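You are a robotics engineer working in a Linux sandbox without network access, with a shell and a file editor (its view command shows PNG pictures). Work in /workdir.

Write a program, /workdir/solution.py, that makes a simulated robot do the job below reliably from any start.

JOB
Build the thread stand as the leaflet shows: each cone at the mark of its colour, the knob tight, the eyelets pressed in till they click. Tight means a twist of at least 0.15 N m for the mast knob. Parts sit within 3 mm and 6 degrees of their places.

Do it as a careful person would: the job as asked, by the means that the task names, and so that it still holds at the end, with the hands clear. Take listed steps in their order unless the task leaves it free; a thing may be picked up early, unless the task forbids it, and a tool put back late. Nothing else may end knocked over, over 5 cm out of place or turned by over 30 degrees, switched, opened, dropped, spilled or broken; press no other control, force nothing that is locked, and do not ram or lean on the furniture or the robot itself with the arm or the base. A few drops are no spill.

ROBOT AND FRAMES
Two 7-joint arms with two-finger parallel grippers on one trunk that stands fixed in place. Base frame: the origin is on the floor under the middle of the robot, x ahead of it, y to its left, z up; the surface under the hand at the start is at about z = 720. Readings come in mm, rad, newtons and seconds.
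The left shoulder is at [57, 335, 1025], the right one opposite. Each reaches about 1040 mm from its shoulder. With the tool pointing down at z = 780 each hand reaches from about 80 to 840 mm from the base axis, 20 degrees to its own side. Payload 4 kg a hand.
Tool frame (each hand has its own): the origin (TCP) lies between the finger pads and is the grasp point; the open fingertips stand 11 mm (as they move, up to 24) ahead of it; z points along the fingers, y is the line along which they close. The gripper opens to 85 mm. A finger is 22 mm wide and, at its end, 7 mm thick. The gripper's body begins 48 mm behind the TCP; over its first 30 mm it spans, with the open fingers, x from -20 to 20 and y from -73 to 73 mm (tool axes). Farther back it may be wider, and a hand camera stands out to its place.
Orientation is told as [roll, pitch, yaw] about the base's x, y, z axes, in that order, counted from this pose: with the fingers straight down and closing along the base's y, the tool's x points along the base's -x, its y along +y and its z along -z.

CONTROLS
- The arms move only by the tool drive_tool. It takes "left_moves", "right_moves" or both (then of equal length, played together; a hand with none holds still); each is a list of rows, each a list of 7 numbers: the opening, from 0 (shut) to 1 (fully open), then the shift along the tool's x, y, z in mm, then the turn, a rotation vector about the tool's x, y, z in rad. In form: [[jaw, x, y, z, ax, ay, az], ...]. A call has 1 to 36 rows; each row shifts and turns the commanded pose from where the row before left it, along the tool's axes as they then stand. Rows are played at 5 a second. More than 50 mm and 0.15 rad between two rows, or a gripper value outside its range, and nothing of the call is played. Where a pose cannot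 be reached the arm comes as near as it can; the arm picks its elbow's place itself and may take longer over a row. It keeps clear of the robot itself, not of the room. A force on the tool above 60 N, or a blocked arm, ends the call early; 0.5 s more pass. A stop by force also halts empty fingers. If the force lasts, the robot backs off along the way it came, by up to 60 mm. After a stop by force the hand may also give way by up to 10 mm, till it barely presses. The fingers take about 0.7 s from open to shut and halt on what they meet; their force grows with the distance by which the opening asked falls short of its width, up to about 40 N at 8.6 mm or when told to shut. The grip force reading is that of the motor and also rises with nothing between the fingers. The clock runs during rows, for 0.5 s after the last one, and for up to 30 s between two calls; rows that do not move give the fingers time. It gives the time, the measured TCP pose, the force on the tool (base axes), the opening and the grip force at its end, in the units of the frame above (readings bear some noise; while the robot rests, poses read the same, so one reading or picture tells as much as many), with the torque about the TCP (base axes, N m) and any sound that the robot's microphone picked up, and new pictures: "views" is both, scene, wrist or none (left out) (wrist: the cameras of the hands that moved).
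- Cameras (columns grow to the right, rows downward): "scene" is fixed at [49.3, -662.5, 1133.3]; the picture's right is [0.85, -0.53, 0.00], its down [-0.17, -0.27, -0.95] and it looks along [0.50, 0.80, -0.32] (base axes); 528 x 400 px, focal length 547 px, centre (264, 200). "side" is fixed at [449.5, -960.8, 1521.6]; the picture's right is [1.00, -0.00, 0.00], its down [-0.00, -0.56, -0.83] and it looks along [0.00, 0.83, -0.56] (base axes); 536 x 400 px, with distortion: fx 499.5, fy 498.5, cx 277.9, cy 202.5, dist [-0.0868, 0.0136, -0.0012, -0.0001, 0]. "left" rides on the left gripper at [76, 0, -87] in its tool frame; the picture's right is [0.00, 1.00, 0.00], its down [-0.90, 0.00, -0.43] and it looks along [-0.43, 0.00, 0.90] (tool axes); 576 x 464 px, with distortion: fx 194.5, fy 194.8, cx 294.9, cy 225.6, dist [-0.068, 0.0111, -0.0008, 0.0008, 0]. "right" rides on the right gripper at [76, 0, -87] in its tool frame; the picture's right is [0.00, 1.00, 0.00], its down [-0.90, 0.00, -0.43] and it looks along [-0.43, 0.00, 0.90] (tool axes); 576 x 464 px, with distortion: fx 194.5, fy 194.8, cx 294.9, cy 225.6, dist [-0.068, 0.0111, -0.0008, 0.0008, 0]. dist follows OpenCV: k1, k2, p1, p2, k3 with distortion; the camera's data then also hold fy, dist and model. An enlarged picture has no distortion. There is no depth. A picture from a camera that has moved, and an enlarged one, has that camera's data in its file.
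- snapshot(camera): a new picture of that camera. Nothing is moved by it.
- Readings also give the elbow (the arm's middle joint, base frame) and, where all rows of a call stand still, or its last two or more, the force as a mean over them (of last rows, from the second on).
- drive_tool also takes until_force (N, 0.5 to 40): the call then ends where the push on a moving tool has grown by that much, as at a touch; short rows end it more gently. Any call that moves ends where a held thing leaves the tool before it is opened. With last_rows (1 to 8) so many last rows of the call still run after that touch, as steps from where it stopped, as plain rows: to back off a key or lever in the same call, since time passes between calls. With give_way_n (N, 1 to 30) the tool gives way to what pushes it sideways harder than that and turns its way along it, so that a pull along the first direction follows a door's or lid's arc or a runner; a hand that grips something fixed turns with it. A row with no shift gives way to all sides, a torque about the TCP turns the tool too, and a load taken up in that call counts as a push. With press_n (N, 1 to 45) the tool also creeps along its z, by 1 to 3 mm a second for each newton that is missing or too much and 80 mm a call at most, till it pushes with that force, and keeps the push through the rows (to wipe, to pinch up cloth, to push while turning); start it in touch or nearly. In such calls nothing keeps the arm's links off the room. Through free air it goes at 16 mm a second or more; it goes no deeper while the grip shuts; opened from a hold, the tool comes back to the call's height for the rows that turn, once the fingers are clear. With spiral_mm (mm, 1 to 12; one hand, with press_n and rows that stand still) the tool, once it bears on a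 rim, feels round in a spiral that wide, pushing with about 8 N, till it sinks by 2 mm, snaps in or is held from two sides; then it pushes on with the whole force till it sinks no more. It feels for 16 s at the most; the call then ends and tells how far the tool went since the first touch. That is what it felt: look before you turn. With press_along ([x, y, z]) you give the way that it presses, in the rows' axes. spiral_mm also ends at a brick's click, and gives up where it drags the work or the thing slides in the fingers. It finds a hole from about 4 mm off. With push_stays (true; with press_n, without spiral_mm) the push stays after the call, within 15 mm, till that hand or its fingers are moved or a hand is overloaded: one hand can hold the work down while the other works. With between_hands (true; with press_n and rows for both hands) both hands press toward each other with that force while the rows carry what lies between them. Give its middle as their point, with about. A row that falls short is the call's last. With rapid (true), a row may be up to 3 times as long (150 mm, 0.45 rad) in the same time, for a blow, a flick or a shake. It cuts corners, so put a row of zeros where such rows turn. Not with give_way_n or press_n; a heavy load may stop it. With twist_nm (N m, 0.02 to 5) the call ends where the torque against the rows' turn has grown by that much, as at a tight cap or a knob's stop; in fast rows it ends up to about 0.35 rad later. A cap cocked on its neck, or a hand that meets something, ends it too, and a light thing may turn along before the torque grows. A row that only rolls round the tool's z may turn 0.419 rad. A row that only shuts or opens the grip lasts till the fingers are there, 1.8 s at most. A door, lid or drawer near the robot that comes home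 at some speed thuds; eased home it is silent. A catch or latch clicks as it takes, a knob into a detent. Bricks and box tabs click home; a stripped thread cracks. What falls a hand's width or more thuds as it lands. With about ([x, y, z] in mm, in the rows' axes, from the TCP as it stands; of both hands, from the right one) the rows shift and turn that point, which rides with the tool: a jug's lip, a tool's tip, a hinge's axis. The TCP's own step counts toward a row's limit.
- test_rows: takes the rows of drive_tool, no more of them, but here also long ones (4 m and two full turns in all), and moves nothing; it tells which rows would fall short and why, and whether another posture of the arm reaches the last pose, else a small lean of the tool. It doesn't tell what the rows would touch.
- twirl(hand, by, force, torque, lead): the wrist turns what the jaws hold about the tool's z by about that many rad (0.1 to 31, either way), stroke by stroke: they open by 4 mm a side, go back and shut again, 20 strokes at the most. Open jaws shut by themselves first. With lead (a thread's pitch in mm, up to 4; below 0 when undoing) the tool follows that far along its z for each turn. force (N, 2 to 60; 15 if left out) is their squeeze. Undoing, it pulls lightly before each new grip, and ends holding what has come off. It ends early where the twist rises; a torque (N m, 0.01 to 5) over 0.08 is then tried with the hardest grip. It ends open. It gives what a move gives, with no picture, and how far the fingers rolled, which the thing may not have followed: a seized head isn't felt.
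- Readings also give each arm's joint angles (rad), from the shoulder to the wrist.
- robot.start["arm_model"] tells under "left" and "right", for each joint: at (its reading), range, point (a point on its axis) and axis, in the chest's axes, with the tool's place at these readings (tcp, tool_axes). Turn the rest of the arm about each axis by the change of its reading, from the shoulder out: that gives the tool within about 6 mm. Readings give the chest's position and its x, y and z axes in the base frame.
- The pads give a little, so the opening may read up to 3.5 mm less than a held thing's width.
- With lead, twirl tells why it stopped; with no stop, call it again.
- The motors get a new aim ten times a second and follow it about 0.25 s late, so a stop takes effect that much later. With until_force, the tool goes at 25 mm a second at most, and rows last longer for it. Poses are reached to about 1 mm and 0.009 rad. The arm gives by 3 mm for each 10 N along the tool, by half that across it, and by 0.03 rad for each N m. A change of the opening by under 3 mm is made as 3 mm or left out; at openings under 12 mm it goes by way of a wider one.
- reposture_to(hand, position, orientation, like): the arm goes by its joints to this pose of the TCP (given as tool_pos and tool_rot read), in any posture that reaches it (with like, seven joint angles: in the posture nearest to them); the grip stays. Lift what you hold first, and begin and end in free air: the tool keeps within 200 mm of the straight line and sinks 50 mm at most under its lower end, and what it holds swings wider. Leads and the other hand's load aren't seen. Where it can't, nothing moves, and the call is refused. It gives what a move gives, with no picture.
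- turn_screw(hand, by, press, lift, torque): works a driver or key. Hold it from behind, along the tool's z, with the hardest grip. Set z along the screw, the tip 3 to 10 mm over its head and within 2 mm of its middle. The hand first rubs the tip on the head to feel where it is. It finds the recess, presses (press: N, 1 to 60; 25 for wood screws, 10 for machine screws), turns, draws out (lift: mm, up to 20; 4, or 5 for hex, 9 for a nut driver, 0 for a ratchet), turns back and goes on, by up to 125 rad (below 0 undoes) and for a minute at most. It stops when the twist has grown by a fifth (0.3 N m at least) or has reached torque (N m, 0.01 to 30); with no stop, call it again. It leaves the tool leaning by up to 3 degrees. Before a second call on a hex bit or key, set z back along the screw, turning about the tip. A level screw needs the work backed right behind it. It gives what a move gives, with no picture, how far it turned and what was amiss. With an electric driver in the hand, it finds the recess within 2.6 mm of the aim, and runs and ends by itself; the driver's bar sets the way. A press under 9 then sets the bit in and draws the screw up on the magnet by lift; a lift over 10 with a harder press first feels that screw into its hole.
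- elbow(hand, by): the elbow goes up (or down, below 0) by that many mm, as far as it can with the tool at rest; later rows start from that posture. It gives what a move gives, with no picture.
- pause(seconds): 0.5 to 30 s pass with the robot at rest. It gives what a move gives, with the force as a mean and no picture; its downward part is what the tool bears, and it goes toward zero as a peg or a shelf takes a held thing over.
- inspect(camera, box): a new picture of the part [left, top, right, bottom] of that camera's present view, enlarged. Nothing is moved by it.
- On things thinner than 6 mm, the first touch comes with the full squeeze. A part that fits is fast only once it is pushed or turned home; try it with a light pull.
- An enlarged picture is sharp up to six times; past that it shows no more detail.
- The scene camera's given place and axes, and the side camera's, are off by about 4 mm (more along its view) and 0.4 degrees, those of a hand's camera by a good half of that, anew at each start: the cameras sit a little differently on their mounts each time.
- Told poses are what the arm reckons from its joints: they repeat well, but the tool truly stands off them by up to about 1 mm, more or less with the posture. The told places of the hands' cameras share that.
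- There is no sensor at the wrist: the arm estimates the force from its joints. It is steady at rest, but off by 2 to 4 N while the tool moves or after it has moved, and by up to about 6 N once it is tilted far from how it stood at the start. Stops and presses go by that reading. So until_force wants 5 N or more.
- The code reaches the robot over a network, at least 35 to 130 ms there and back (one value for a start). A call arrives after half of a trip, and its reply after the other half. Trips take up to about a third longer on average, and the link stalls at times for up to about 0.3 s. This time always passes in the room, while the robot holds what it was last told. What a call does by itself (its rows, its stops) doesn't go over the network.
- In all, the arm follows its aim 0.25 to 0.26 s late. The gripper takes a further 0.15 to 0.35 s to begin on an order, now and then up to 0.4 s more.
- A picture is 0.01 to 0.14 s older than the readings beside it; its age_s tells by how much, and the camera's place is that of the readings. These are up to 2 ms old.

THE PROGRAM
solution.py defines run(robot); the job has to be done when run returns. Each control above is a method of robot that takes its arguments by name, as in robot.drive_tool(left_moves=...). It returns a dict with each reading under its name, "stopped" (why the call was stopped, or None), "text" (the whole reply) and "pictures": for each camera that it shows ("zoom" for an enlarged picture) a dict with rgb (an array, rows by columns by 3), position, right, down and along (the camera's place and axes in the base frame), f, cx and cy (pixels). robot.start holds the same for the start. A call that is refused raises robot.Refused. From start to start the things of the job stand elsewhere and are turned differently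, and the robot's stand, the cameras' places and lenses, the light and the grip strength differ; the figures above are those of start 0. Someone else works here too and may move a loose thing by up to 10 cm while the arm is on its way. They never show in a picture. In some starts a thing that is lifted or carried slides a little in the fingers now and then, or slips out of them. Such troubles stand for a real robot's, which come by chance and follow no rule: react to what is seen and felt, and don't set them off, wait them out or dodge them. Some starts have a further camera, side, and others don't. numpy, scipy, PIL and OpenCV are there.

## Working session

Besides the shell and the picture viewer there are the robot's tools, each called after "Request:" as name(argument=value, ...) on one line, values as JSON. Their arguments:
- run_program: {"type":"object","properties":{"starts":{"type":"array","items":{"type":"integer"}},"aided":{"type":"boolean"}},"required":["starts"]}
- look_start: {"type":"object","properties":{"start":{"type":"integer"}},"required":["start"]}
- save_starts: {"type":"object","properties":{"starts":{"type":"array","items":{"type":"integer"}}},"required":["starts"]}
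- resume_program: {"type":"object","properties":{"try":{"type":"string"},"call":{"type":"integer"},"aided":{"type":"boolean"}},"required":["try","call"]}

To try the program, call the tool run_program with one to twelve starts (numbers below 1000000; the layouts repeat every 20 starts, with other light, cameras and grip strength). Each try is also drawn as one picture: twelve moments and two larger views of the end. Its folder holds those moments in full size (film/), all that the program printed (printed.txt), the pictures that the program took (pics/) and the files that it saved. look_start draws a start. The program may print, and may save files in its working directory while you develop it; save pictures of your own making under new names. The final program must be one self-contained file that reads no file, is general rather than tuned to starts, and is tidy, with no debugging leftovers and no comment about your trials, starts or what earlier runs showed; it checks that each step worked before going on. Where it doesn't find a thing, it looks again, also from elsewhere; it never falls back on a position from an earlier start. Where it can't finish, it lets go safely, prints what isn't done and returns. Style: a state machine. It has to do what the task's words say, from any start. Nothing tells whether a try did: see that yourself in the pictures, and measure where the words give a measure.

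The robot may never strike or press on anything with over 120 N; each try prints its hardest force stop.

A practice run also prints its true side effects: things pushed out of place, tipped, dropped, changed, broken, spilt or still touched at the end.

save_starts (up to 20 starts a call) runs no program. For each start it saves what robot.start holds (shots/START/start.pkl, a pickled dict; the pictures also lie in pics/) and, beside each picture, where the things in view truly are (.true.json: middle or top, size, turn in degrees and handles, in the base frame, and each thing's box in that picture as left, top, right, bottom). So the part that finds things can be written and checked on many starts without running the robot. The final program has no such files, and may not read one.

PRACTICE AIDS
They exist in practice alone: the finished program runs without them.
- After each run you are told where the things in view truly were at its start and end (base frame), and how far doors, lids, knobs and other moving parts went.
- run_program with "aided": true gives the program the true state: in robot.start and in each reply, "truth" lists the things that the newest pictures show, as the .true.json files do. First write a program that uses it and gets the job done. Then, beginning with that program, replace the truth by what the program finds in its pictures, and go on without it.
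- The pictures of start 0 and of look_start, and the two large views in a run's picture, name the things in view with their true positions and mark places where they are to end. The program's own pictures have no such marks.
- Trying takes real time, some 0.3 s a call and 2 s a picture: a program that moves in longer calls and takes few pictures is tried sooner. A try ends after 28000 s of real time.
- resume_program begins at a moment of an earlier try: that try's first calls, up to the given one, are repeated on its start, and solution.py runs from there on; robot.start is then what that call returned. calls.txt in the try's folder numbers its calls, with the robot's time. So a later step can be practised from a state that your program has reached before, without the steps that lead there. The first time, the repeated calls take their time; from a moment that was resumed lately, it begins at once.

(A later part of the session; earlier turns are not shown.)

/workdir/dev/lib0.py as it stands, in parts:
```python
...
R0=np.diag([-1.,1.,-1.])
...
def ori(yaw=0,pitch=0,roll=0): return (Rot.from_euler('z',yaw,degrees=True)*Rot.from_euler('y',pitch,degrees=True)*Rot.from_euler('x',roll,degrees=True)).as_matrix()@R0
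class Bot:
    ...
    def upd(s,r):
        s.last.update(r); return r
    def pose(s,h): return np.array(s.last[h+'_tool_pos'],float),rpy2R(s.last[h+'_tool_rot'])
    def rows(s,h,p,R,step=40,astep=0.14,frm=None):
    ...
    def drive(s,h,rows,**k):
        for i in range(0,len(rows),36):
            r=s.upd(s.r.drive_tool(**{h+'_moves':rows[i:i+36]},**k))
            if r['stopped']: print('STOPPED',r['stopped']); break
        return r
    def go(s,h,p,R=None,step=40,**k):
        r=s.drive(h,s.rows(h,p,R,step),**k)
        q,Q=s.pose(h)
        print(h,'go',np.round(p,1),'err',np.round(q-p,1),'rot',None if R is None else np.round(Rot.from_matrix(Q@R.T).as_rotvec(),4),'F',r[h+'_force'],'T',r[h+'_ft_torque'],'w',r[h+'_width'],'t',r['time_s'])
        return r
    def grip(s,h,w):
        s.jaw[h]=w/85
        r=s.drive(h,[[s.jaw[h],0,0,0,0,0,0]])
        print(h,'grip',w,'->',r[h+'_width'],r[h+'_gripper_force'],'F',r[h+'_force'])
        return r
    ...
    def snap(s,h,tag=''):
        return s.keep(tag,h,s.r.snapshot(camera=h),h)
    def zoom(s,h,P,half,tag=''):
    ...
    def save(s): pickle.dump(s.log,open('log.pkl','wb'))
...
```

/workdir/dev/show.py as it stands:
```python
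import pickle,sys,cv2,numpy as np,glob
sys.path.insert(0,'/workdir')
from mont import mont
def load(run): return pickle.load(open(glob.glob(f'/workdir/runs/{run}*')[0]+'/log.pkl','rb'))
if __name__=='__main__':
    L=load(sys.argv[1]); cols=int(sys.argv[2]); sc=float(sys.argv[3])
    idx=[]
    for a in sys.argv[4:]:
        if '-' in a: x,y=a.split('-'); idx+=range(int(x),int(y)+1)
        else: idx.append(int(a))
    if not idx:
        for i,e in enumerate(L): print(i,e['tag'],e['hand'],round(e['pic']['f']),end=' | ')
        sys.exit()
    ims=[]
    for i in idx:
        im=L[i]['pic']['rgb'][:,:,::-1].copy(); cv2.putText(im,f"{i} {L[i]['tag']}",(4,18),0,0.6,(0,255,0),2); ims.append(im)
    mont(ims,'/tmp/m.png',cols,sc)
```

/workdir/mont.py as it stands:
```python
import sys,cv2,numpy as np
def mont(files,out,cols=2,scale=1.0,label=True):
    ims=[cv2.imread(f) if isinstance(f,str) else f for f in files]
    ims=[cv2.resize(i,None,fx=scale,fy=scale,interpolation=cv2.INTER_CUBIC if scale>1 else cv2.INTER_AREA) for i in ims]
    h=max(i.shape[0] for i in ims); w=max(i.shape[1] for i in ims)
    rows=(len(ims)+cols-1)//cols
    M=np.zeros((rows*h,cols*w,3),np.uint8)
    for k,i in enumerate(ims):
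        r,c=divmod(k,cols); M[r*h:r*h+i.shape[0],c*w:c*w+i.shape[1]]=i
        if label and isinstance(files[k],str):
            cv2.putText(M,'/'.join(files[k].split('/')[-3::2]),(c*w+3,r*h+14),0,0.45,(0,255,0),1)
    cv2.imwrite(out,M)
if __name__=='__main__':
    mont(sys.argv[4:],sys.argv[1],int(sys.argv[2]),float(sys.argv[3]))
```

View /tmp/m.png

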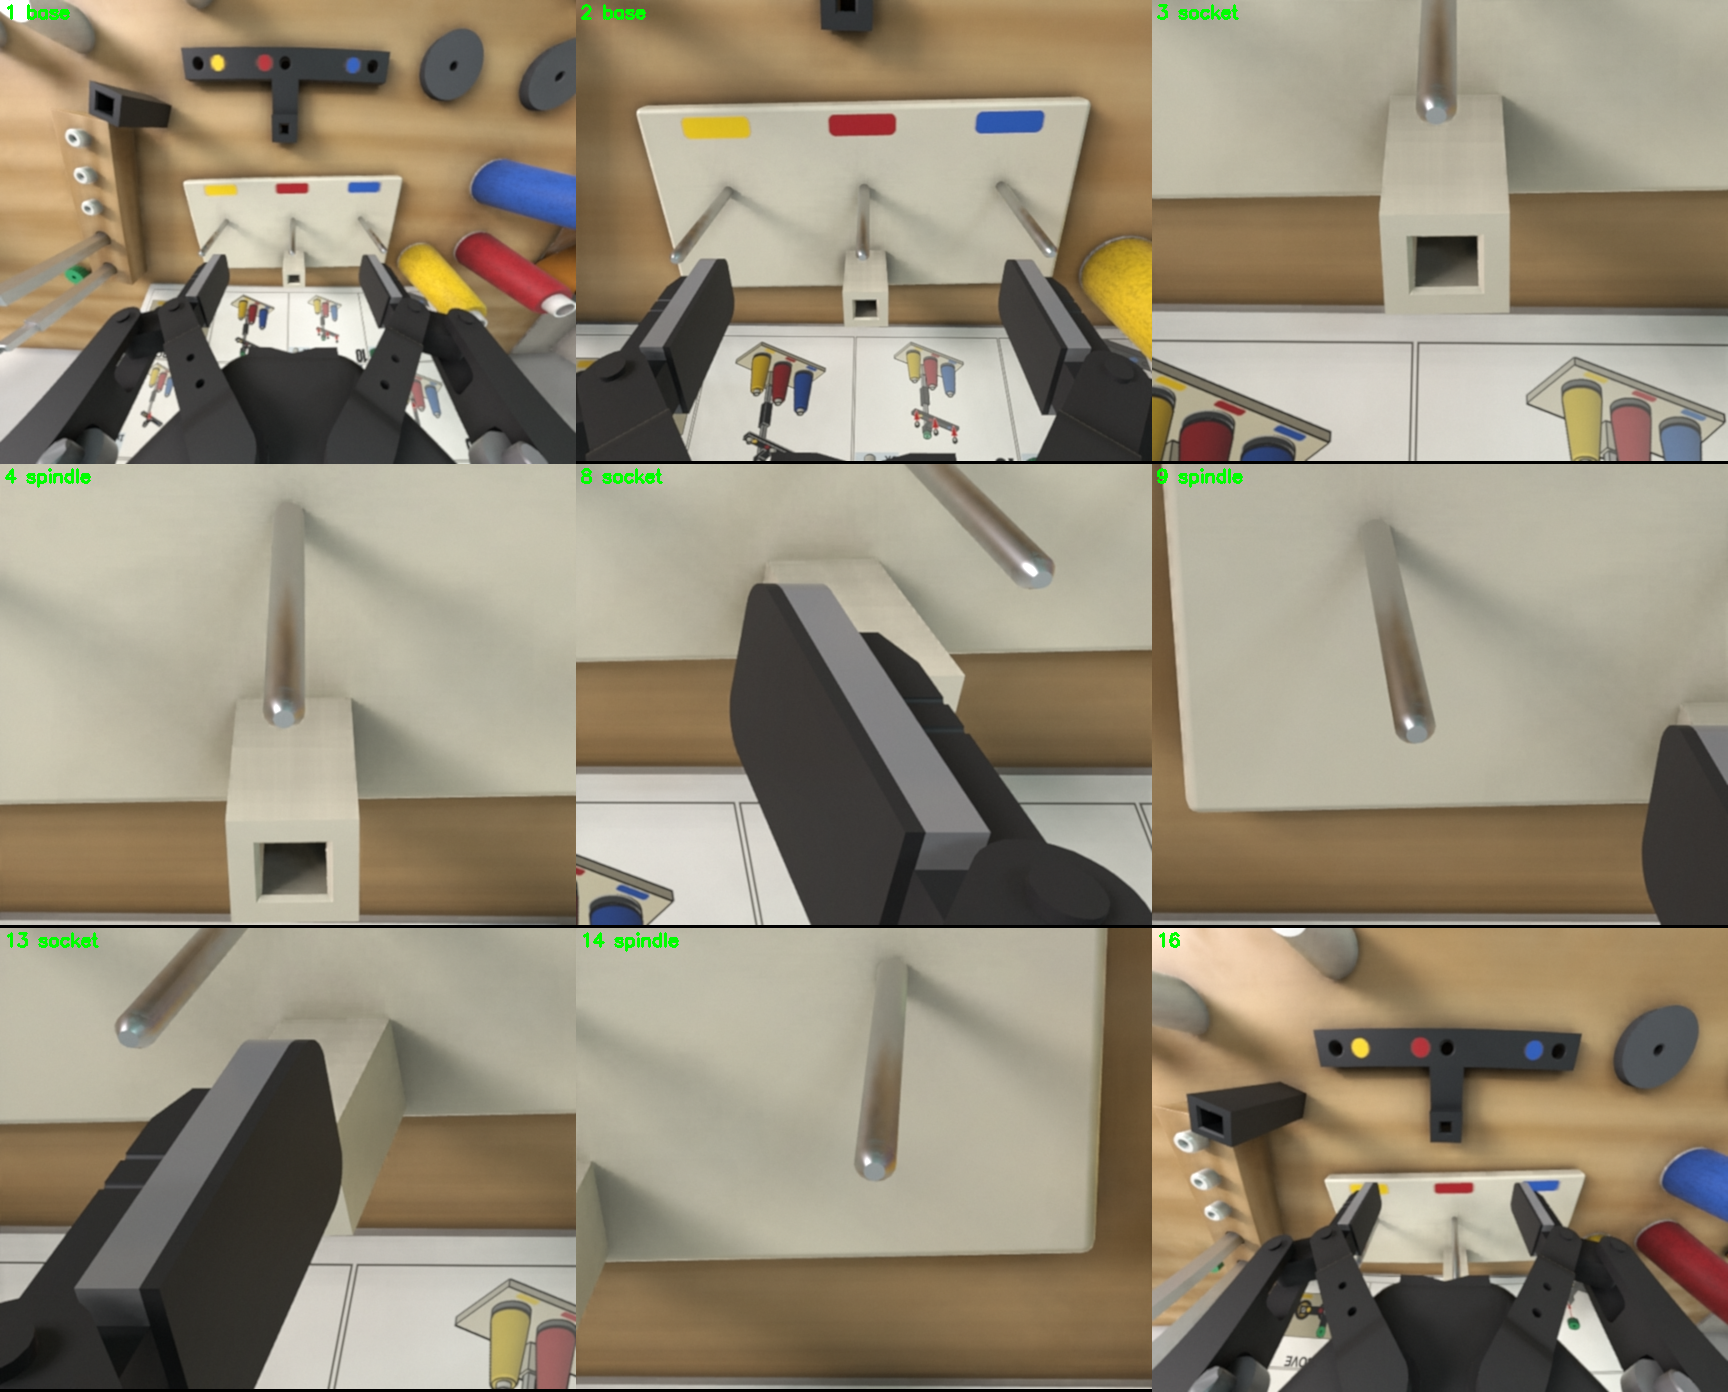

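```bash
cd /workdir; python3 dev/show.py 003 4 0.8 17 18 19 21 22 23 24 26 29 30 31 32 33 34 36 38
```

```text
(no output)
```

View /tmp/m.png

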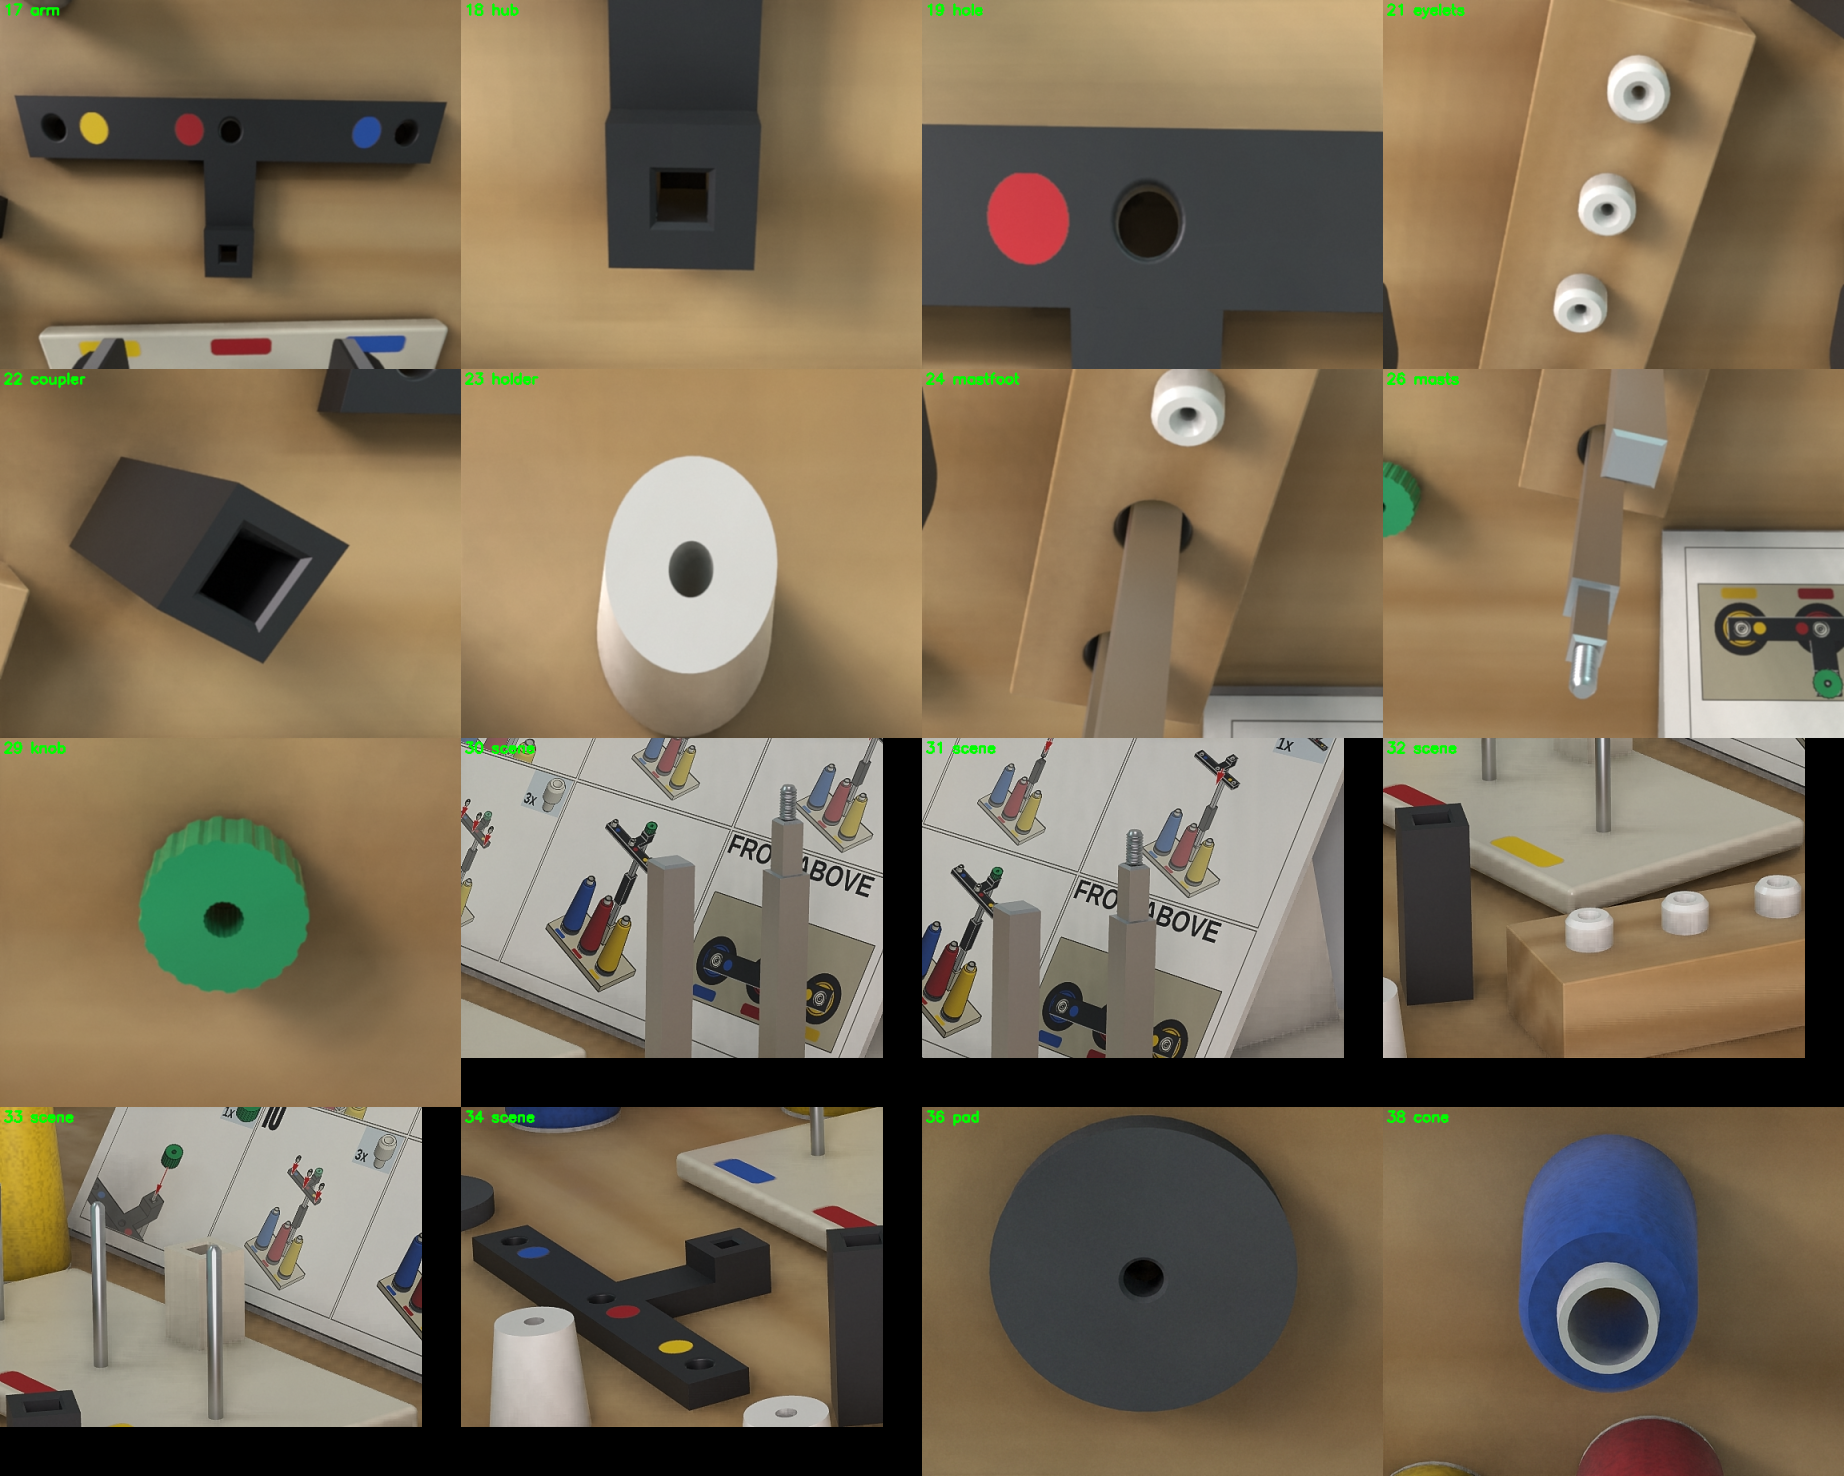

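```bash
cd /workdir/dev; cat > kin.py <<'E'
import pickle,numpy as np
from lib0 import *
from scipy.optimize import least_squares
d=pickle.load(open('../shots/2/start.pkl','rb'))
def fk(h,q):
    m=d['arm_model'][h]; p=np.array(m['tcp']); R=np.array(m['tool_axes']).T; pts=np.array(m['point'],float)
    for i in range(6,-1,-1):
        a=np.array(m['axis'][i]); Q=Rot.from_rotvec(a/np.linalg.norm(a)*(q[i]-m['at'][i])).as_matrix(); c=np.array(m['point'][i])
        p=c+Q@(p-c); R=Q@R; pts[i+1:]=c+(pts[i+1:]-c)@Q.T
    return p+d['chest position'],R,pts+d['chest position']
def ik(h,p,R,q0,w=1.):
    rg=np.array(d['arm_model'][h]['range'])
    def f(q):
        a,A,_=fk(h,q); return np.r_[a-p,300*Rot.from_matrix(A@R.T).as_rotvec(),w*0.05*(q[4])]
    r=least_squares(f,q0,bounds=(rg[:,0],rg[:,1])); return r.x,np.linalg.norm(r.fun[:6])
if __name__=='__main__':
  for s in (0,1,14):
    e=pickle.load(open(f'../shots/{s}/start.pkl','rb'))
    for h in('left','right'): print(fk(h,e[h+'_joint angles'])[0],e[h+'_tool_pos'])
  for h,sg in(('left',1),('right',-1)):
    q0=np.array([0,.6,0,1.3,0,1.3,2.])
    for yaw in(0,45,90,180,270):
        print(h,yaw*sg,np.round(ik(h,[550,50*sg,800],ori(yaw*sg),q0-[0,0,0,0,0,0,np.radians(yaw)])[0],2))
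  for z in(740,850,900,960,1000,1020,1040):
    print(z,[ (x,round(ik('left',[x,106,z],ori(45),np.array([.3,1,0,.6,0,1.5,2.]))[1],1)) for x in(660,680,690,700,710,730,750,770)])
E
python3 kin.py
cat > e2.py <<'E'
def run(robot):
    b=Bot(robot)
    h='right'
    base=np.array([495,-74,730.])
    b.go('left',[380,350,1035],ori())
    def J(): print('   q',b.last[h+'_joint angles'],b.last[h+'_elbow'])
    b.go(h,[480,-300,1000],ori(-20));J()
    b.go(h,[480,-74,980],ori(-20));J()
    for yaw,pitch,z,dx,dy in[(0,0,860,0,0),(-45,0,860,0,0),(-90,0,860,0,0),(-135,0,900,-30,0),(-180,0,900,-60,0),(-90,0,940,20,0),(-30,15,900,0,0),(-30,-15,900,40,0),(0,0,880,70,0),(0,0,880,30,-70),(0,0,880,30,70),(-60,0,880,60,-100)]:
        b.go(h,[480+dx,-74+dy,z],ori(yaw,pitch));J()
        b.zoom(h,base+[0,0,10],140,'base'); b.zoom(h,base+[35,0,45],45,'socket')
    b.go(h,[450,-400,900],ori(-45));J()
    for w in(85,70,54,40,28,12,0):
        b.grip(h,w)
        b.go(h,[450,-430,755],ori(-45))
        b.snap(h,f'w{w}')
        b.zoom('scene',[450,-430,780],90,f'w{w}')
        r=b.go(h,[450,-430,720],ori(-45),step=2,until_force=6)
        print(r['text'].split('\n')[0:2]); r=b.upd(robot.pause(seconds=0.5)); print('TOUCH',w,r[h+'_tool_pos'],r[h+'_force'],r[h+'_width'])
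        b.drive(h,[[b.jaw[h],0,0,-15,0,0,0]]); print(b.pose(h)[0])
    b.go(h,[450,-430,900],ori(-45))
    print(robot.test_rows(right_moves=b.rows(h,[450,-430,900],ori(60)))['text'])
    print(robot.test_rows(right_moves=b.rows(h,[850,-430,900],ori(-45))))
    print(robot.test_rows(right_moves=b.rows(h,[550,-430,900],ori(-45))))
    b.save()
E
cat lib0.py e2.py > ../solution.py
```

```text
[ 477.69574455  258.87751894 1032.85381641] [477.8, 259.8, 1033.3]
[ 523.41519619 -148.04833453 1011.02970553] [523.6, -148.2, 1010.7]
[532.94388603 105.96440496 996.91845478] [533.3, 106.4, 997.2]
[ 511.81676287 -353.31766087 1047.35608947] [512.1, -353.2, 1047.5]
[ 451.90044942   82.84278883 1053.56965104] [452.2, 83.7, 1053.0]
[ 424.93806944 -340.99269403 1067.48546822] [424.7, -340.9, 1067.6]
left 0 [ 0.52  0.85 -0.    1.38  0.    0.91  2.63]
left 45 [ 0.52  0.85 -0.    1.38  0.    0.91  1.84]
left 90 [ 0.52  0.85 -0.    1.38  0.    0.91  1.05]
left 180 [ 0.52  0.85 -0.    1.38  0.    0.91 -0.52]
left 270 [ 0.52  0.85 -0.    1.38  0.    0.91 -2.09]
right 0 [ 0.52  0.85 -0.    1.38  0.    0.91  2.62]
right -45 [ 0.52  0.85 -0.    1.38  0.    0.91  1.84]
right -90 [ 0.52  0.85 -0.    1.38  0.    0.91  1.05]
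right -180 [ 0.52  0.85 -0.    1.38  0.    0.91 -0.52]
right -270 [ 0.52  0.85 -0.    1.38  0.    0.91 -2.09]
740 [(660, np.float64(0.0)), (680, np.float64(0.0)), (690, np.float64(0.0)), (700, np.float64(0.0)), (710, np.float64(0.0)), (730, np.float64(0.0)), (750, np.float64(0.0)), (770, np.float64(6.5))]
850 [(660, np.float64(0.0)), (680, np.float64(0.0)), (690, np.float64(0.0)), (700, np.float64(0.0)), (710, np.float64(0.0)), (730, np.float64(0.0)), (750, np.float64(1.6)), (770, np.float64(14.8))]
900 [(660, np.float64(0.0)), (680, np.float64(0.0)), (690, np.float64(0.0)), (700, np.float64(0.0)), (710, np.float64(0.0)), (730, np.float64(0.0)), (750, np.float64(9.2)), (770, np.float64(22.2))]
960 [(660, np.float64(0.0)), (680, np.float64(0.0)), (690, np.float64(0.0)), (700, np.float64(0.0)), (710, np.float64(0.0)), (730, np.float64(8.6)), (750, np.float64(21.4)), (770, np.float64(34.2))]
1000 [(660, np.float64(0.0)), (680, np.float64(0.0)), (690, np.float64(0.0)), (700, np.float64(0.0)), (710, np.float64(6.2)), (730, np.float64(18.8)), (750, np.float64(31.4)), (770, np.float64(44.0))]
1020 [(660, np.float64(0.0)), (680, np.float64(0.0)), (690, np.float64(0.0)), (700, np.float64(5.7)), (710, np.float64(11.9)), (730, np.float64(24.4)), (750, np.float64(36.9)), (770, np.float64(49.4))]
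1040 [(660, np.float64(0.0)), (680, np.float64(0.0)), (690, np.float64(5.7)), (700, np.float64(11.9)), (710, np.float64(18.1)), (730, np.float64(30.4)), (750, np.float64(42.8)), (770, np.float64(55.1))]
```

Request:
run_program(starts=[2])

```text
start 2: the program ran to its end; ended at 76 s after 93 calls; force stops 0; side effects: none; picture: runs/004_start2/film.png
truly, at the start (base frame, mm): thread stand base middle [495.0, -74.0, 762.0], turned -88.0 degrees; rubber pad middle [336.0, 178.0, 724.0], turned 177.0 degrees; cone holder middle [299.0, -353.0, 740.0], turned -132.0 degrees; blue thread cone middle [438.0, 163.0, 774.0], turned -110.0 degrees; rubber pad middle [332.0, 72.0, 724.0], turned 126.0 degrees; cone holder middle [274.0, -156.0, 740.0], turned -126.0 degrees; red thread cone middle [531.0, 177.0, 774.0], turned -93.0 degrees; rubber pad middle [253.0, 167.0, 724.0], turned 23.0 degrees; cone holder middle [303.0, -275.0, 740.0], turned -94.0 degrees; yellow thread cone middle [549.0, 99.0, 774.0], turned -89.0 degrees; lower mast middle [502.0, -300.0, 787.0], turned -104.0 degrees; mast coupler middle [371.0, -213.0, 752.0], turned -115.0 degrees; threaded mast middle [547.0, -311.0, 798.0], turned -104.0 degrees; guide arm middle [362.0, -82.0, 730.0], turned -91.0 degrees; mast knob middle [580.0, -400.0, 727.0], turned 26.0 degrees; thread eyelet middle [393.0, -274.0, 752.0], turned -104.0 degrees
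truly, at the end (base frame, mm): thread stand base middle [495.0, -74.0, 762.0], turned -88.0 degrees; rubber pad middle [336.0, 178.0, 724.0], turned 177.0 degrees; cone holder middle [299.0, -353.0, 740.0], turned -132.0 degrees; blue thread cone middle [438.0, 163.0, 774.0], turned -110.0 degrees; rubber pad middle [332.0, 72.0, 724.0], turned 126.0 degrees; cone holder middle [274.0, -156.0, 740.0], turned -126.0 degrees; red thread cone middle [531.0, 177.0, 774.0], turned -93.0 degrees; rubber pad middle [253.0, 167.0, 724.0], turned 23.0 degrees; cone holder middle [303.0, -275.0, 740.0], turned -94.0 degrees; yellow thread cone middle [549.0, 99.0, 774.0], turned -89.0 degrees; lower mast middle [502.0, -300.0, 787.0], turned -104.0 degrees; mast coupler middle [371.0, -213.0, 752.0], turned -115.0 degrees; threaded mast middle [547.0, -311.0, 798.0], turned -104.0 degrees; guide arm middle [362.0, -82.0, 730.0], turned -91.0 degrees; mast knob middle [580.0, -400.0, 727.0], turned 26.0 degrees; thread eyelet middle [393.0, -274.0, 752.0], turned -104.0 degrees
2] T [0.07, -0.07, 0.0] w 28.4 t 57.8
STOPPED stopped in row 8 (right hand): the force on the tool changed by as much as was asked; the commanded pose now lies on the row's line, as far along as the tool got
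right go [ 450 -430  720] err [ 0.2  0.4 23.5] rot [ 0.0021  0.0021 -0.0036] F [1.3, 0.5, 2.1] T [0.19, 0.2, 0.13] w 28.4 t 60.2
['time_s: 60.2', 'left_tool_pos: [379.5, 350.0, 1034.9]']
TOUCH 28 [450.4, -429.6, 743.5] [1.7, 0.3, 1.6] 28.4
[ 450.1 -429.8  758.8]
right grip 12 -> 12.5 0.1 F [0.4, 1.5, 0.6]
right go [ 450 -430  755] err [ 0.  -0.5 -0.5] rot [ 0.0021  0.0021 -0.0036] F [0.4, 2.4, 1.1] T [-0.26, -0.08, 0.11] w 12.5 t 64.0
STOPPED stopped in row 9 (right hand): the force on the tool changed by as much as was asked; the commanded pose now lies on the row's line, as far along as the tool got
right go [ 450 -430  720] err [ 0.1  0.1 24.3] rot [-0.0014 -0.0014  0.0024] F [-0.4, 1.9, 0.4] T [-0.18, -0.07, 0.16] w 12.5 t 66.5
['time_s: 66.5', 'left_tool_pos: [379.5, 350.0, 1034.9]']
TOUCH 12 [450.1, -429.9, 744.3] [-0.4, 1.8, 0.0] 12.5
[ 449.7 -429.6  759. ]
right grip 0 -> 0.0 18.7 F [2.6, 0.4, 1.1]
right go [ 450 -430  755] err [ 0.1  0.  -0.1] rot [-0.0014 -0.0042  0.0024] F [2.5, 1.1, 0.9] T [-0.04, 0.34, -0.04] w 0.0 t 70.2
STOPPED stopped in row 8 (right hand): the force on the tool changed by as much as was asked; the commanded pose now lies on the row's line, as far along as the tool got
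right go [ 450 -430  720] err [-0.2 -0.3 23.9] rot [ 0.     -0.0028  0.0024] F [2.1, 1.2, 2.1] T [-0.13, 0.26, 0.05] w 0.0 t 72.6
['time_s: 72.6', 'left_tool_pos: [379.5, 350.0, 1034.9]']
TOUCH 0 [449.7, -430.3, 743.9] [2.2, 1.3, 1.8] 0.0
[ 449.7 -430.7  758.7]
right go [ 450 -430  900] err [0.2 0.9 0.7] rot [-0.0035  0.0007 -0.0066] F [1.9, 2.3, 1.0] T [-0.13, 0.26, 0.05] w 0.0 t 76.0
every row is in reach
{'stopped': None, 'text': 'right hand would fall short: row 5, 6, 7, 8, 9, 10 (row 5: joint 7 at its end (1 is at the shoulder); short by 4.0 mm and 0.0 rad; no clear posture reaches the last pose from here; it does with the tool turned by [0.0, -0.524, 0.0] rad about the base axes)', 'right hand would fall short': 'row 5, 6, 7, 8, 9, 10 (row 5: joint 7 at its end (1 is at the shoulder); short by 4.0 mm and 0.0 rad; no clear posture reaches the last pose from here; it does with the tool turned by [0.0, -0.524, 0.0] rad about the base axes)', 'pictures': {}}
{'stopped': None, 'text': 'every row is in reach', 'every row is in reach': '', 'pictures': {}}
```

```bash
cd /workdir; d=$(ls -d runs/* | tail -1); cut -c1-450 $d/printed.txt | head -36
```

```text
left go [ 380  350 1035] err [-0.2 -0.5 -0.1] rot [0. 0. 0.] F [0.0, 1.2, 0.4] T [-0.08, -0.05, -0.12] w 85.3 t 4.5
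right go [ 480 -300 1000] err [0.3 0.7 0.4] rot [-0.0007 -0.0019  0.0041] F [0.7, 2.2, 1.7] T [-0.18, 0.05, 0.05] w 85.3 t 6.8
   q [0.867, 0.499, 1.21, 1.663, -0.48, 1.316, -3.061] [201.0, -178.9, 1391.0]
right go [480 -74 980] err [-0.4 -2.2 -0.7] rot [-0.0026 -0.0012  0.0041] F [1.2, 2.3, -0.7] T [-0.18, 0.15, 0.05] w 85.3 t 8.8
   q [1.194, 1.257, 2.042, 1.468, -1.269, 2.049, -3.063] [221.9, 37.9, 1149.0]
right go [480 -74 860] err [-0.2  2.1  0.5] rot [ 0.     0.003 -0.005] F [0.5, 2.2, 1.0] T [-0.26, -0.04, -0.08] w 85.3 t 10.0
   q [1.265, 1.292, 1.728, 1.644, -1.276, 1.703, -2.728] [194.2, 53.1, 1135.0]
right go [480 -74 860] err [ 0.1  0.1 -0.2] rot [0.0034 0.0014 0.3844] F [1.1, 2.3, 0.2] T [-0.21, 0.1, 0.11] w 85.3 t 11.9
   q [1.19, 1.545, 2.053, 1.648, -1.503, 2.051, -3.063] [229.9, 55.2, 1030.1]
right go [480 -74 860] err [-0.7 -0.7  0. ] rot [ 0.005  -0.0018  1.1698] F [0.7, 2.2, 0.5] T [-0.18, 0.0, 0.1] w 85.3 t 12.9
   q [1.19, 1.543, 2.051, 1.653, -1.501, 2.051, -3.058] [229.9, 55.0, 1030.9]
right go [450 -74 900] err [ 29.5  -1.9 -40. ] rot [ 0.0055 -0.0037  1.9462] F [1.3, 2.1, 0.9] T [-0.06, 0.05, 0.12] w 85.3 t 13.8
   q [1.189, 1.541, 2.051, 1.655, -1.499, 2.049, -3.063] [230.8, 55.1, 1031.0]
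right go [420 -74 900] err [ 58.8  -2.7 -40. ] rot [-2.1000e-03 -1.6600e-02  2.7225e+00] F [1.5, 2.3, 0.8] T [-0.21, 0.11, 0.04] w 85.3 t 14.7
   q [1.19, 1.541, 2.051, 1.667, -1.501, 2.047, -3.061] [230.2, 55.0, 1032.0]
right go [500 -74 940] err [-21.8  -3.3 -78.9] rot [ 0.0078 -0.0101  1.1518] F [1.4, 1.5, 1.0] T [-0.06, 0.1, 0.04] w 85.3 t 15.6
   q [1.19, 1.539, 2.053, 1.67, -1.497, 2.049, -3.06] [230.2, 55.0, 1032.0]
right go [480 -74 900] err [ -2.   -5.6 -35.7] rot [-0.0922 -0.2189  0.0966] F [0.9, 1.4, 0.5] T [0.0, 0.02, 0.01] w 85.3 t 16.5
   q [1.175, 1.525, 2.042, 1.66, -1.491, 2.061, -3.054] [236.2, 51.9, 1038.9]
right go [520 -74 900] err [-42.4  -5.2 -34.4] rot [0.141  0.24   0.1009] F [0.5, 0.8, 0.6] T [-0.05, -0.07, -0.08] w 85.3 t 17.4
   q [1.182, 1.525, 2.047, 1.662, -1.489, 2.058, -3.058] [233.0, 53.0, 1039.1]
right go [550 -74 880] err [-0.1 -0.2 -1.4] rot [0.    0.007 0.   ] F [1.1, 1.1, 1.6] T [-0.12, 0.12, -0.05] w 85.3 t 18.9
   q [1.087, 1.319, 1.759, 1.379, -1.353, 1.805, -2.803] [261.2, 25.9, 1123.0]
right go [ 510 -144  880] err [-0.4 -0.2  0.8] rot [ 0.002 -0.009 -0.002] F [1.1, 1.9, 1.4] T [-0.16, 0.1, 0.18] w 85.3 t 20.4
   q [1.122, 1.253, 1.754, 1.655, -1.241, 1.71, -2.557] [245.9, 26.0, 1150.2]
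right go [510  -4 880] err [ 0.6  0.3 -0.6] rot [-0.003  0.007 -0.003] F [0.4, 0.7, 1.2] T [-0.02, -0.02, -0.02] w 85.3 t 22.7
   q [1.23, 1.295, 1.717, 1.36, -1.321, 1.773, -2.971] [208.1, 49.0, 1134.2]
right go [ 540 -174  880] err [-21.3 126.2  -0.2] rot [ 4.000e-04 -2.900e-03  7.892e-01] F [0.2, 2.4, 1.1] T [-0.2, 0.03, 0.13] w 85.3 t 25.1
   q [1.133, 1.497, 2.046, 1.445, -1.555, 2.049, -3.065] [252.0, 44.0, 1049.8]
right go [ 450 -400  900] err [ 0.2 -0.6  0.4] rot [-0.0028  0.0028  0.0044] F [-1.3, 2.1, -0.3] T [-0.25, -0.25, 0.03] w 85.3 t 27.7
   q [0.675, 1.173, 1.85, 1.922, -1.096, 1.676, -2.595] [372.9, -97.0, 1182.0]
right grip 85 -> 85.3 0.1 F [-1.0, 1.8, -0.3]
right go [ 450 -430  755] err [ 0.6 -0.3 -0.6] rot [ 0.0028 -0.0028 -0.0056] F [0.7, 1.0, 1.0] T [0.06, 0.24, 0.06] w 85.3 t 30.1
STOPPED stopped in row 16 (right hand): the force on the tool changed by as much as was asked; the commanded pose now lies on the row's line, as far along as the tool got
right go [ 450 -430  720] err [ 0.2  0.4 10.8] rot [ 0.0007 -0.0007  0.0054] F [0.9, 1.8, 1.4] T [-0.11, 0.07, 0.12] w 85.3 t 34.0
['time_s: 34.0', 'left_tool_pos: [379.5, 350.0, 1034.9]']
```

```bash
cd /workdir; d=$(ls -d runs/* | tail -1); grep TOUCH $d/printed.txt;  python3 dev/show.py 004 1 1; python3 dev/show.py 004 4 0.8 25 29 33 35 24 28 32 34
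```

```text
TOUCH 85 [450.3, -429.7, 730.9] [1.0, 1.4, 0.9] 85.3
TOUCH 70 [450.4, -430.4, 736.1] [1.2, 2.0, 2.0] 70.4
TOUCH 54 [450.3, -429.9, 740.2] [1.5, 1.4, 1.7] 54.0
TOUCH 40 [450.8, -429.2, 742.4] [0.2, 1.6, 1.8] 40.5
TOUCH 28 [450.4, -429.6, 743.5] [1.7, 0.3, 1.6] 28.4
TOUCH 12 [450.1, -429.9, 744.3] [-0.4, 1.8, 0.0] 12.5
TOUCH 0 [449.7, -430.3, 743.9] [2.2, 1.3, 1.8] 0.0
0 base right 443 | 1 socket right 1148 | 2 base right 441 | 3 socket right 1147 | 4 base right 441 | 5 socket right 1132 | 6 base right 443 | 7 socket right 1147 | 8 base right 441 | 9 socket right 1131 | 10 base right 443 | 11 socket right 1147 | 12 base right 450 | 13 socket right 1146 | 14 base right 455 | 15 socket right 1146 | 16 base right 406 | 17 socket right 1152 | 18 base right 440 | 19 socket right 1135 | 20 base right 438 | 21 socket right 1122 | 22 base right 443 | 23 socket right 1152 | 24 w85 right 194 | 25 w85 scene 2314 | 26 w70 right 194 | 27 w70 scene 2314 | 28 w54 right 194 | 29 w54 scene 2314 | 30 w40 right 194 | 31 w40 scene 2314 | 32 w28 right 194 | 33 w28 scene 2314 | 34 w12 right 194 | 35 w12 scene 2314 | 36 w0 right 194 | 37 w0 scene 2314 | 
```

View /tmp/m.png

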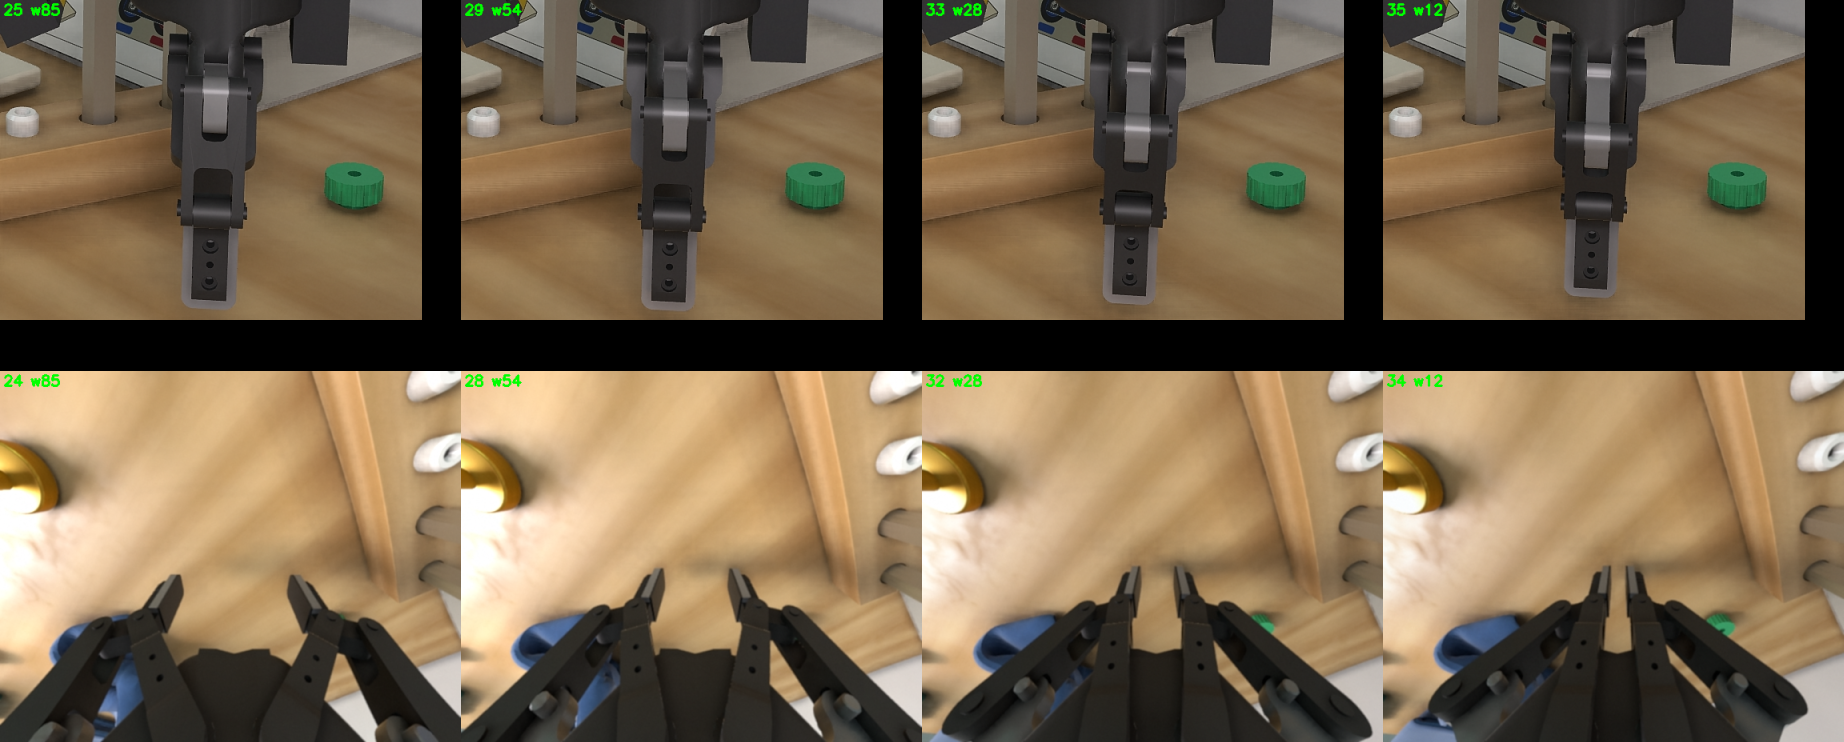

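```bash
cd /workdir/dev; cat >> lib0.py <<'E'
def rodr(v):
    a=np.linalg.norm(v)
    if a<1e-12: return np.eye(3)
    x,y,z=v/a; K=np.array([[0,-z,y],[z,0,-x],[-y,x,0]]); return np.eye(3)+np.sin(a)*K+(1-np.cos(a))*K@K
class Kin:
    def __init__(s,m,chest,side):
        s.at=np.array(m['at']); s.ax=np.array(m['axis']); s.ax/=np.linalg.norm(s.ax,axis=1)[:,None]; s.pt=np.array(m['point'])+chest; s.tcp=np.array(m['tcp'])+chest; s.R=np.array(m['tool_axes']).T; s.side=side
    def fk(s,q):
        Q=np.eye(3); t=np.zeros(3); P=[];A=[]
        for i in range(7):
            P.append(Q@s.pt[i]+t); A.append(Q@s.ax[i]); E=rodr(s.ax[i]*(q[i]-s.at[i])); t=Q@(s.pt[i]-E@s.pt[i])+t; Q=Q@E
        return Q@s.tcp+t,Q@s.R,np.array(P),np.array(A)
    def ik(s,p,R,q3=-0.3):
        q=np.array([-s.side*np.arctan2(p[1]-s.side*330,p[0]-60),.7,q3,1.3,0,1.2,2.])
        for k in range(60):
            a,B,P,A=s.fk(q); e=np.r_[p-a,300*Rot.from_matrix(R@B.T).as_rotvec()]
            J=np.vstack([np.cross(A,a-P).T,300*A.T]); J[:,2]=0
            d=np.linalg.solve(J.T@J+25*np.eye(7),J.T@e); q+=d/max(1,np.abs(d).max()/.3); q[3]=max(q[3],.1)
        q[6]=(q[6]+np.pi)%(2*np.pi)-np.pi
        return q,np.linalg.norm(e)
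def R2rpy(R): return Rot.from_matrix(R@R0).as_euler('xyz')
E
cat > e3.py <<'E'
def run(robot):
    b=Bot(robot)
    base=np.array([495,-74,730.])
    K={h:Kin(robot.start['arm_model'][h],np.array(robot.start['chest position']),sg) for h,sg in(('left',1),('right',-1))}
    cmd={}
    def J(h): print('   q',b.last[h+'_joint angles'],b.last[h+'_elbow'])
    def rep(h,p,R):
        q,e=K[h].ik(np.array(p,float),R); print('like',np.round(q,2),e)
        r=b.upd(robot.reposture_to(hand=h,position=list(map(float,p)),orientation=list(map(float,R2rpy(R))),like=list(map(float,q)))); print(r['text'].split('\n')[0:2],b.pose(h)[0]); J(h); cmd[h]=(np.array(p,float),R)
    def go(h,p,R):
        p=np.array(p,float); r=b.drive(h,b.rows(h,p,R,frm=cmd[h])); cmd[h]=(p,R); q,Q=b.pose(h)
        print(h,'go',p,'err',np.round(q-p,1),np.round(Rot.from_matrix(Q@R.T).as_rotvec(),4),r['time_s']);J(h)
        r=b.upd(robot.pause(seconds=.5)); q,Q=b.pose(h);print('      later',np.round(q-p,1),np.round(Rot.from_matrix(Q@R.T).as_rotvec(),4))
    rep('left',[380,400,1035],ori(70))
    rep('right',[420,-400,1035],ori(-70))
    for h,sg in(('right',-1),('left',1)):
        go(h,[480,-74,1000],ori(sg*20))
        for yaw,pitch,z,dx,dy in[(0,0,860,0,0),(45,0,860,0,0),(90,0,860,0,0),(135,0,900,-30,0),(180,0,900,-60,0),(90,0,940,20,0),(30,15,900,0,0),(30,-15,900,40,0),(0,0,880,70,0),(0,0,880,30,-70),(0,0,880,30,70),(60,0,880,60,-100)]:
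            go(h,[480+dx,-74+dy,z],ori(sg*yaw,pitch))
            b.zoom(h,base+[0,0,10],140,'base'); b.zoom(h,base+[35,0,45],45,'socket')
        go(h,[480,-74,1000],ori(sg*20))
        go(h,[250,0,1000],ori(sg*20))
        go(h,[250,sg*330,1000],ori(sg*60))
        go(h,[720,sg*400,1000],ori(sg*60))
        go(h,[380,sg*400,1030],ori(sg*70))
    b.save()
E
cat lib0.py e3.py > ../solution.py
```

```text
(no output)
```

Request:
run_program(starts=[2])

```text
start 2: the program ran to its end; ended at 135 s after 122 calls; force stops 0; side effects: none; picture: runs/005_start2/film.png
truly, at the start (base frame, mm): thread stand base middle [495.0, -74.0, 762.0], turned -88.0 degrees; rubber pad middle [336.0, 178.0, 724.0], turned 177.0 degrees; cone holder middle [299.0, -353.0, 740.0], turned -132.0 degrees; blue thread cone middle [438.0, 163.0, 774.0], turned -110.0 degrees; rubber pad middle [332.0, 72.0, 724.0], turned 126.0 degrees; cone holder middle [274.0, -156.0, 740.0], turned -126.0 degrees; red thread cone middle [531.0, 177.0, 774.0], turned -93.0 degrees; rubber pad middle [253.0, 167.0, 724.0], turned 23.0 degrees; cone holder middle [303.0, -275.0, 740.0], turned -94.0 degrees; yellow thread cone middle [549.0, 99.0, 774.0], turned -89.0 degrees; lower mast middle [502.0, -300.0, 787.0], turned -104.0 degrees; mast coupler middle [371.0, -213.0, 752.0], turned -115.0 degrees; threaded mast middle [547.0, -311.0, 798.0], turned -104.0 degrees; guide arm middle [362.0, -82.0, 730.0], turned -91.0 degrees; mast knob middle [580.0, -400.0, 727.0], turned 26.0 degrees; thread eyelet middle [393.0, -274.0, 752.0], turned -104.0 degrees
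truly, at the end (base frame, mm): thread stand base middle [495.0, -74.0, 762.0], turned -88.0 degrees; rubber pad middle [336.0, 178.0, 724.0], turned 177.0 degrees; cone holder middle [299.0, -353.0, 740.0], turned -132.0 degrees; blue thread cone middle [438.0, 163.0, 774.0], turned -110.0 degrees; rubber pad middle [332.0, 72.0, 724.0], turned 126.0 degrees; cone holder middle [274.0, -156.0, 740.0], turned -126.0 degrees; red thread cone middle [531.0, 177.0, 774.0], turned -93.0 degrees; rubber pad middle [253.0, 167.0, 724.0], turned 23.0 degrees; cone holder middle [303.0, -275.0, 740.0], turned -94.0 degrees; yellow thread cone middle [549.0, 99.0, 774.0], turned -89.0 degrees; lower mast middle [502.0, -300.0, 787.0], turned -104.0 degrees; mast coupler middle [371.0, -213.0, 752.0], turned -115.0 degrees; threaded mast middle [547.0, -311.0, 798.0], turned -104.0 degrees; guide arm middle [362.0, -82.0, 730.0], turned -91.0 degrees; mast knob middle [580.0, -400.0, 727.0], turned 26.0 degrees; thread eyelet middle [393.0, -274.0, 752.0], turned -104.0 degrees
  -0.6] [-0.002  -0.002  -0.0038] 97.2
   q [0.62, 0.787, -0.271, 1.047, 0.195, 1.326, 0.714] [305.1, 162.0, 1323.1]
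      later [-0.1  0.  -0.5] [-0.002  -0.002  -0.0038]
left go [480. -74. 900.] err [ 0.3 -0.3  0.4] [-0.0008 -0.0025 -0.0061] 100.6
   q [0.38, 0.925, -0.616, 1.054, 0.234, 1.337, 1.761] [372.0, 212.1, 1280.9]
      later [ 0.1 -0.3  0.1] [ 0.0009 -0.0016 -0.0016]
left go [520. -74. 900.] err [ 0.3  0.5 -0.7] [-0.0009  0.0016  0.0034] 103.2
   q [0.668, 0.833, -0.372, 1.155, 0.571, 1.215, 1.482] [307.0, 142.0, 1309.9]
      later [ 0.4 -0.2 -0.1] [-0.0016 -0.0011  0.0019]
left go [550. -74. 880.] err [ 0.3 -0.5 -0.4] [-0.003  0.002  0.002] 105.9
   q [0.464, 0.991, -0.595, 0.93, 0.501, 1.339, 2.196] [376.1, 178.9, 1258.0]
      later [ 0.2 -0.5 -0.3] [-0.002 -0.     0.004]
left go [ 510. -144.  880.] err [ 0.1 -0.2 -0.3] [0.    0.    0.003] 108.5
   q [0.62, 1.038, -0.579, 0.815, 0.499, 1.393, 2.103] [356.9, 126.0, 1240.9]
      later [ 0.2 -0.1  0.1] [-0.002 -0.     0.003]
left go [510.  -4. 880.] err [ 0.5 -0.1  0.5] [-0.004 -0.002  0.003] 111.2
   q [0.318, 0.826, -0.621, 1.307, 0.483, 1.155, 2.161] [352.8, 240.0, 1313.0]
      later [ 0.4 -0.4  0. ] [-0.002 -0.     0.003]
left go [ 540. -174.  880.] err [ 0.4 -0.1 -0.6] [-0.0032 -0.0016  0.0038] 114.6
   q [0.738, 1.155, -0.349, 0.471, 0.318, 1.536, 1.197] [348.1, 76.0, 1197.0]
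      later [-0.1 -0.2 -0.3] [-0.0051 -0.0028 -0.0012]
left go [ 480.  -74. 1000.] err [ 0.   0.5 -0.4] [ 0.0007 -0.0019 -0.0071] 117.3
   q [0.536, 0.754, -0.536, 0.983, 0.36, 1.485, 1.822] [308.9, 189.1, 1334.2]
      later [ 0.3  0.1 -0.4] [ 0.0019  0.0007 -0.0011]
left go [ 250.    0. 1000.] err [-0.2  0.8 -0.4] [ 0.0007 -0.0019 -0.0011] 120.5
   q [0.524, 0.288, -0.67, 1.745, 0.194, 1.176, 1.546] [163.9, 278.0, 1429.1]
      later [ 0.3  0.7 -0.7] [ 0.0019  0.0007 -0.0011]
left go [ 250.  330. 1000.] err [ 1.5 -0.4 -0.5] [ 0.0017 -0.001  -0.0072] 124.7
   q [-0.066, -0.232, -0.049, 2.211, -0.01, 1.161, 2.124] [-38.1, 329.0, 1434.0]
      later [ 1.4 -0.4 -0.6] [ 0.0017 -0.001  -0.0072]
left go [ 720.  400. 1000.] err [ 1.1 -1.7  0. ] [ 0.0017 -0.001  -0.0072] 129.7
   q [-0.103, 1.004, 0.003, 0.379, -0.002, 1.758, 2.206] [412.9, 372.0, 1251.1]
      later [ 1.1 -1.7  0.1] [ 0.0017 -0.001  -0.0072]
left go [ 380.  400. 1030.] err [ 0.  -0.6 -0.1] [-0.0009  0.0003 -0.0037] 133.5
   q [-0.187, 0.073, 0.035, 1.838, -0.003, 1.23, 2.145] [88.9, 341.0, 1444.0]
      later [-0.2 -0.4 -0.1] [-0.0016 -0.0015 -0.0037]
```

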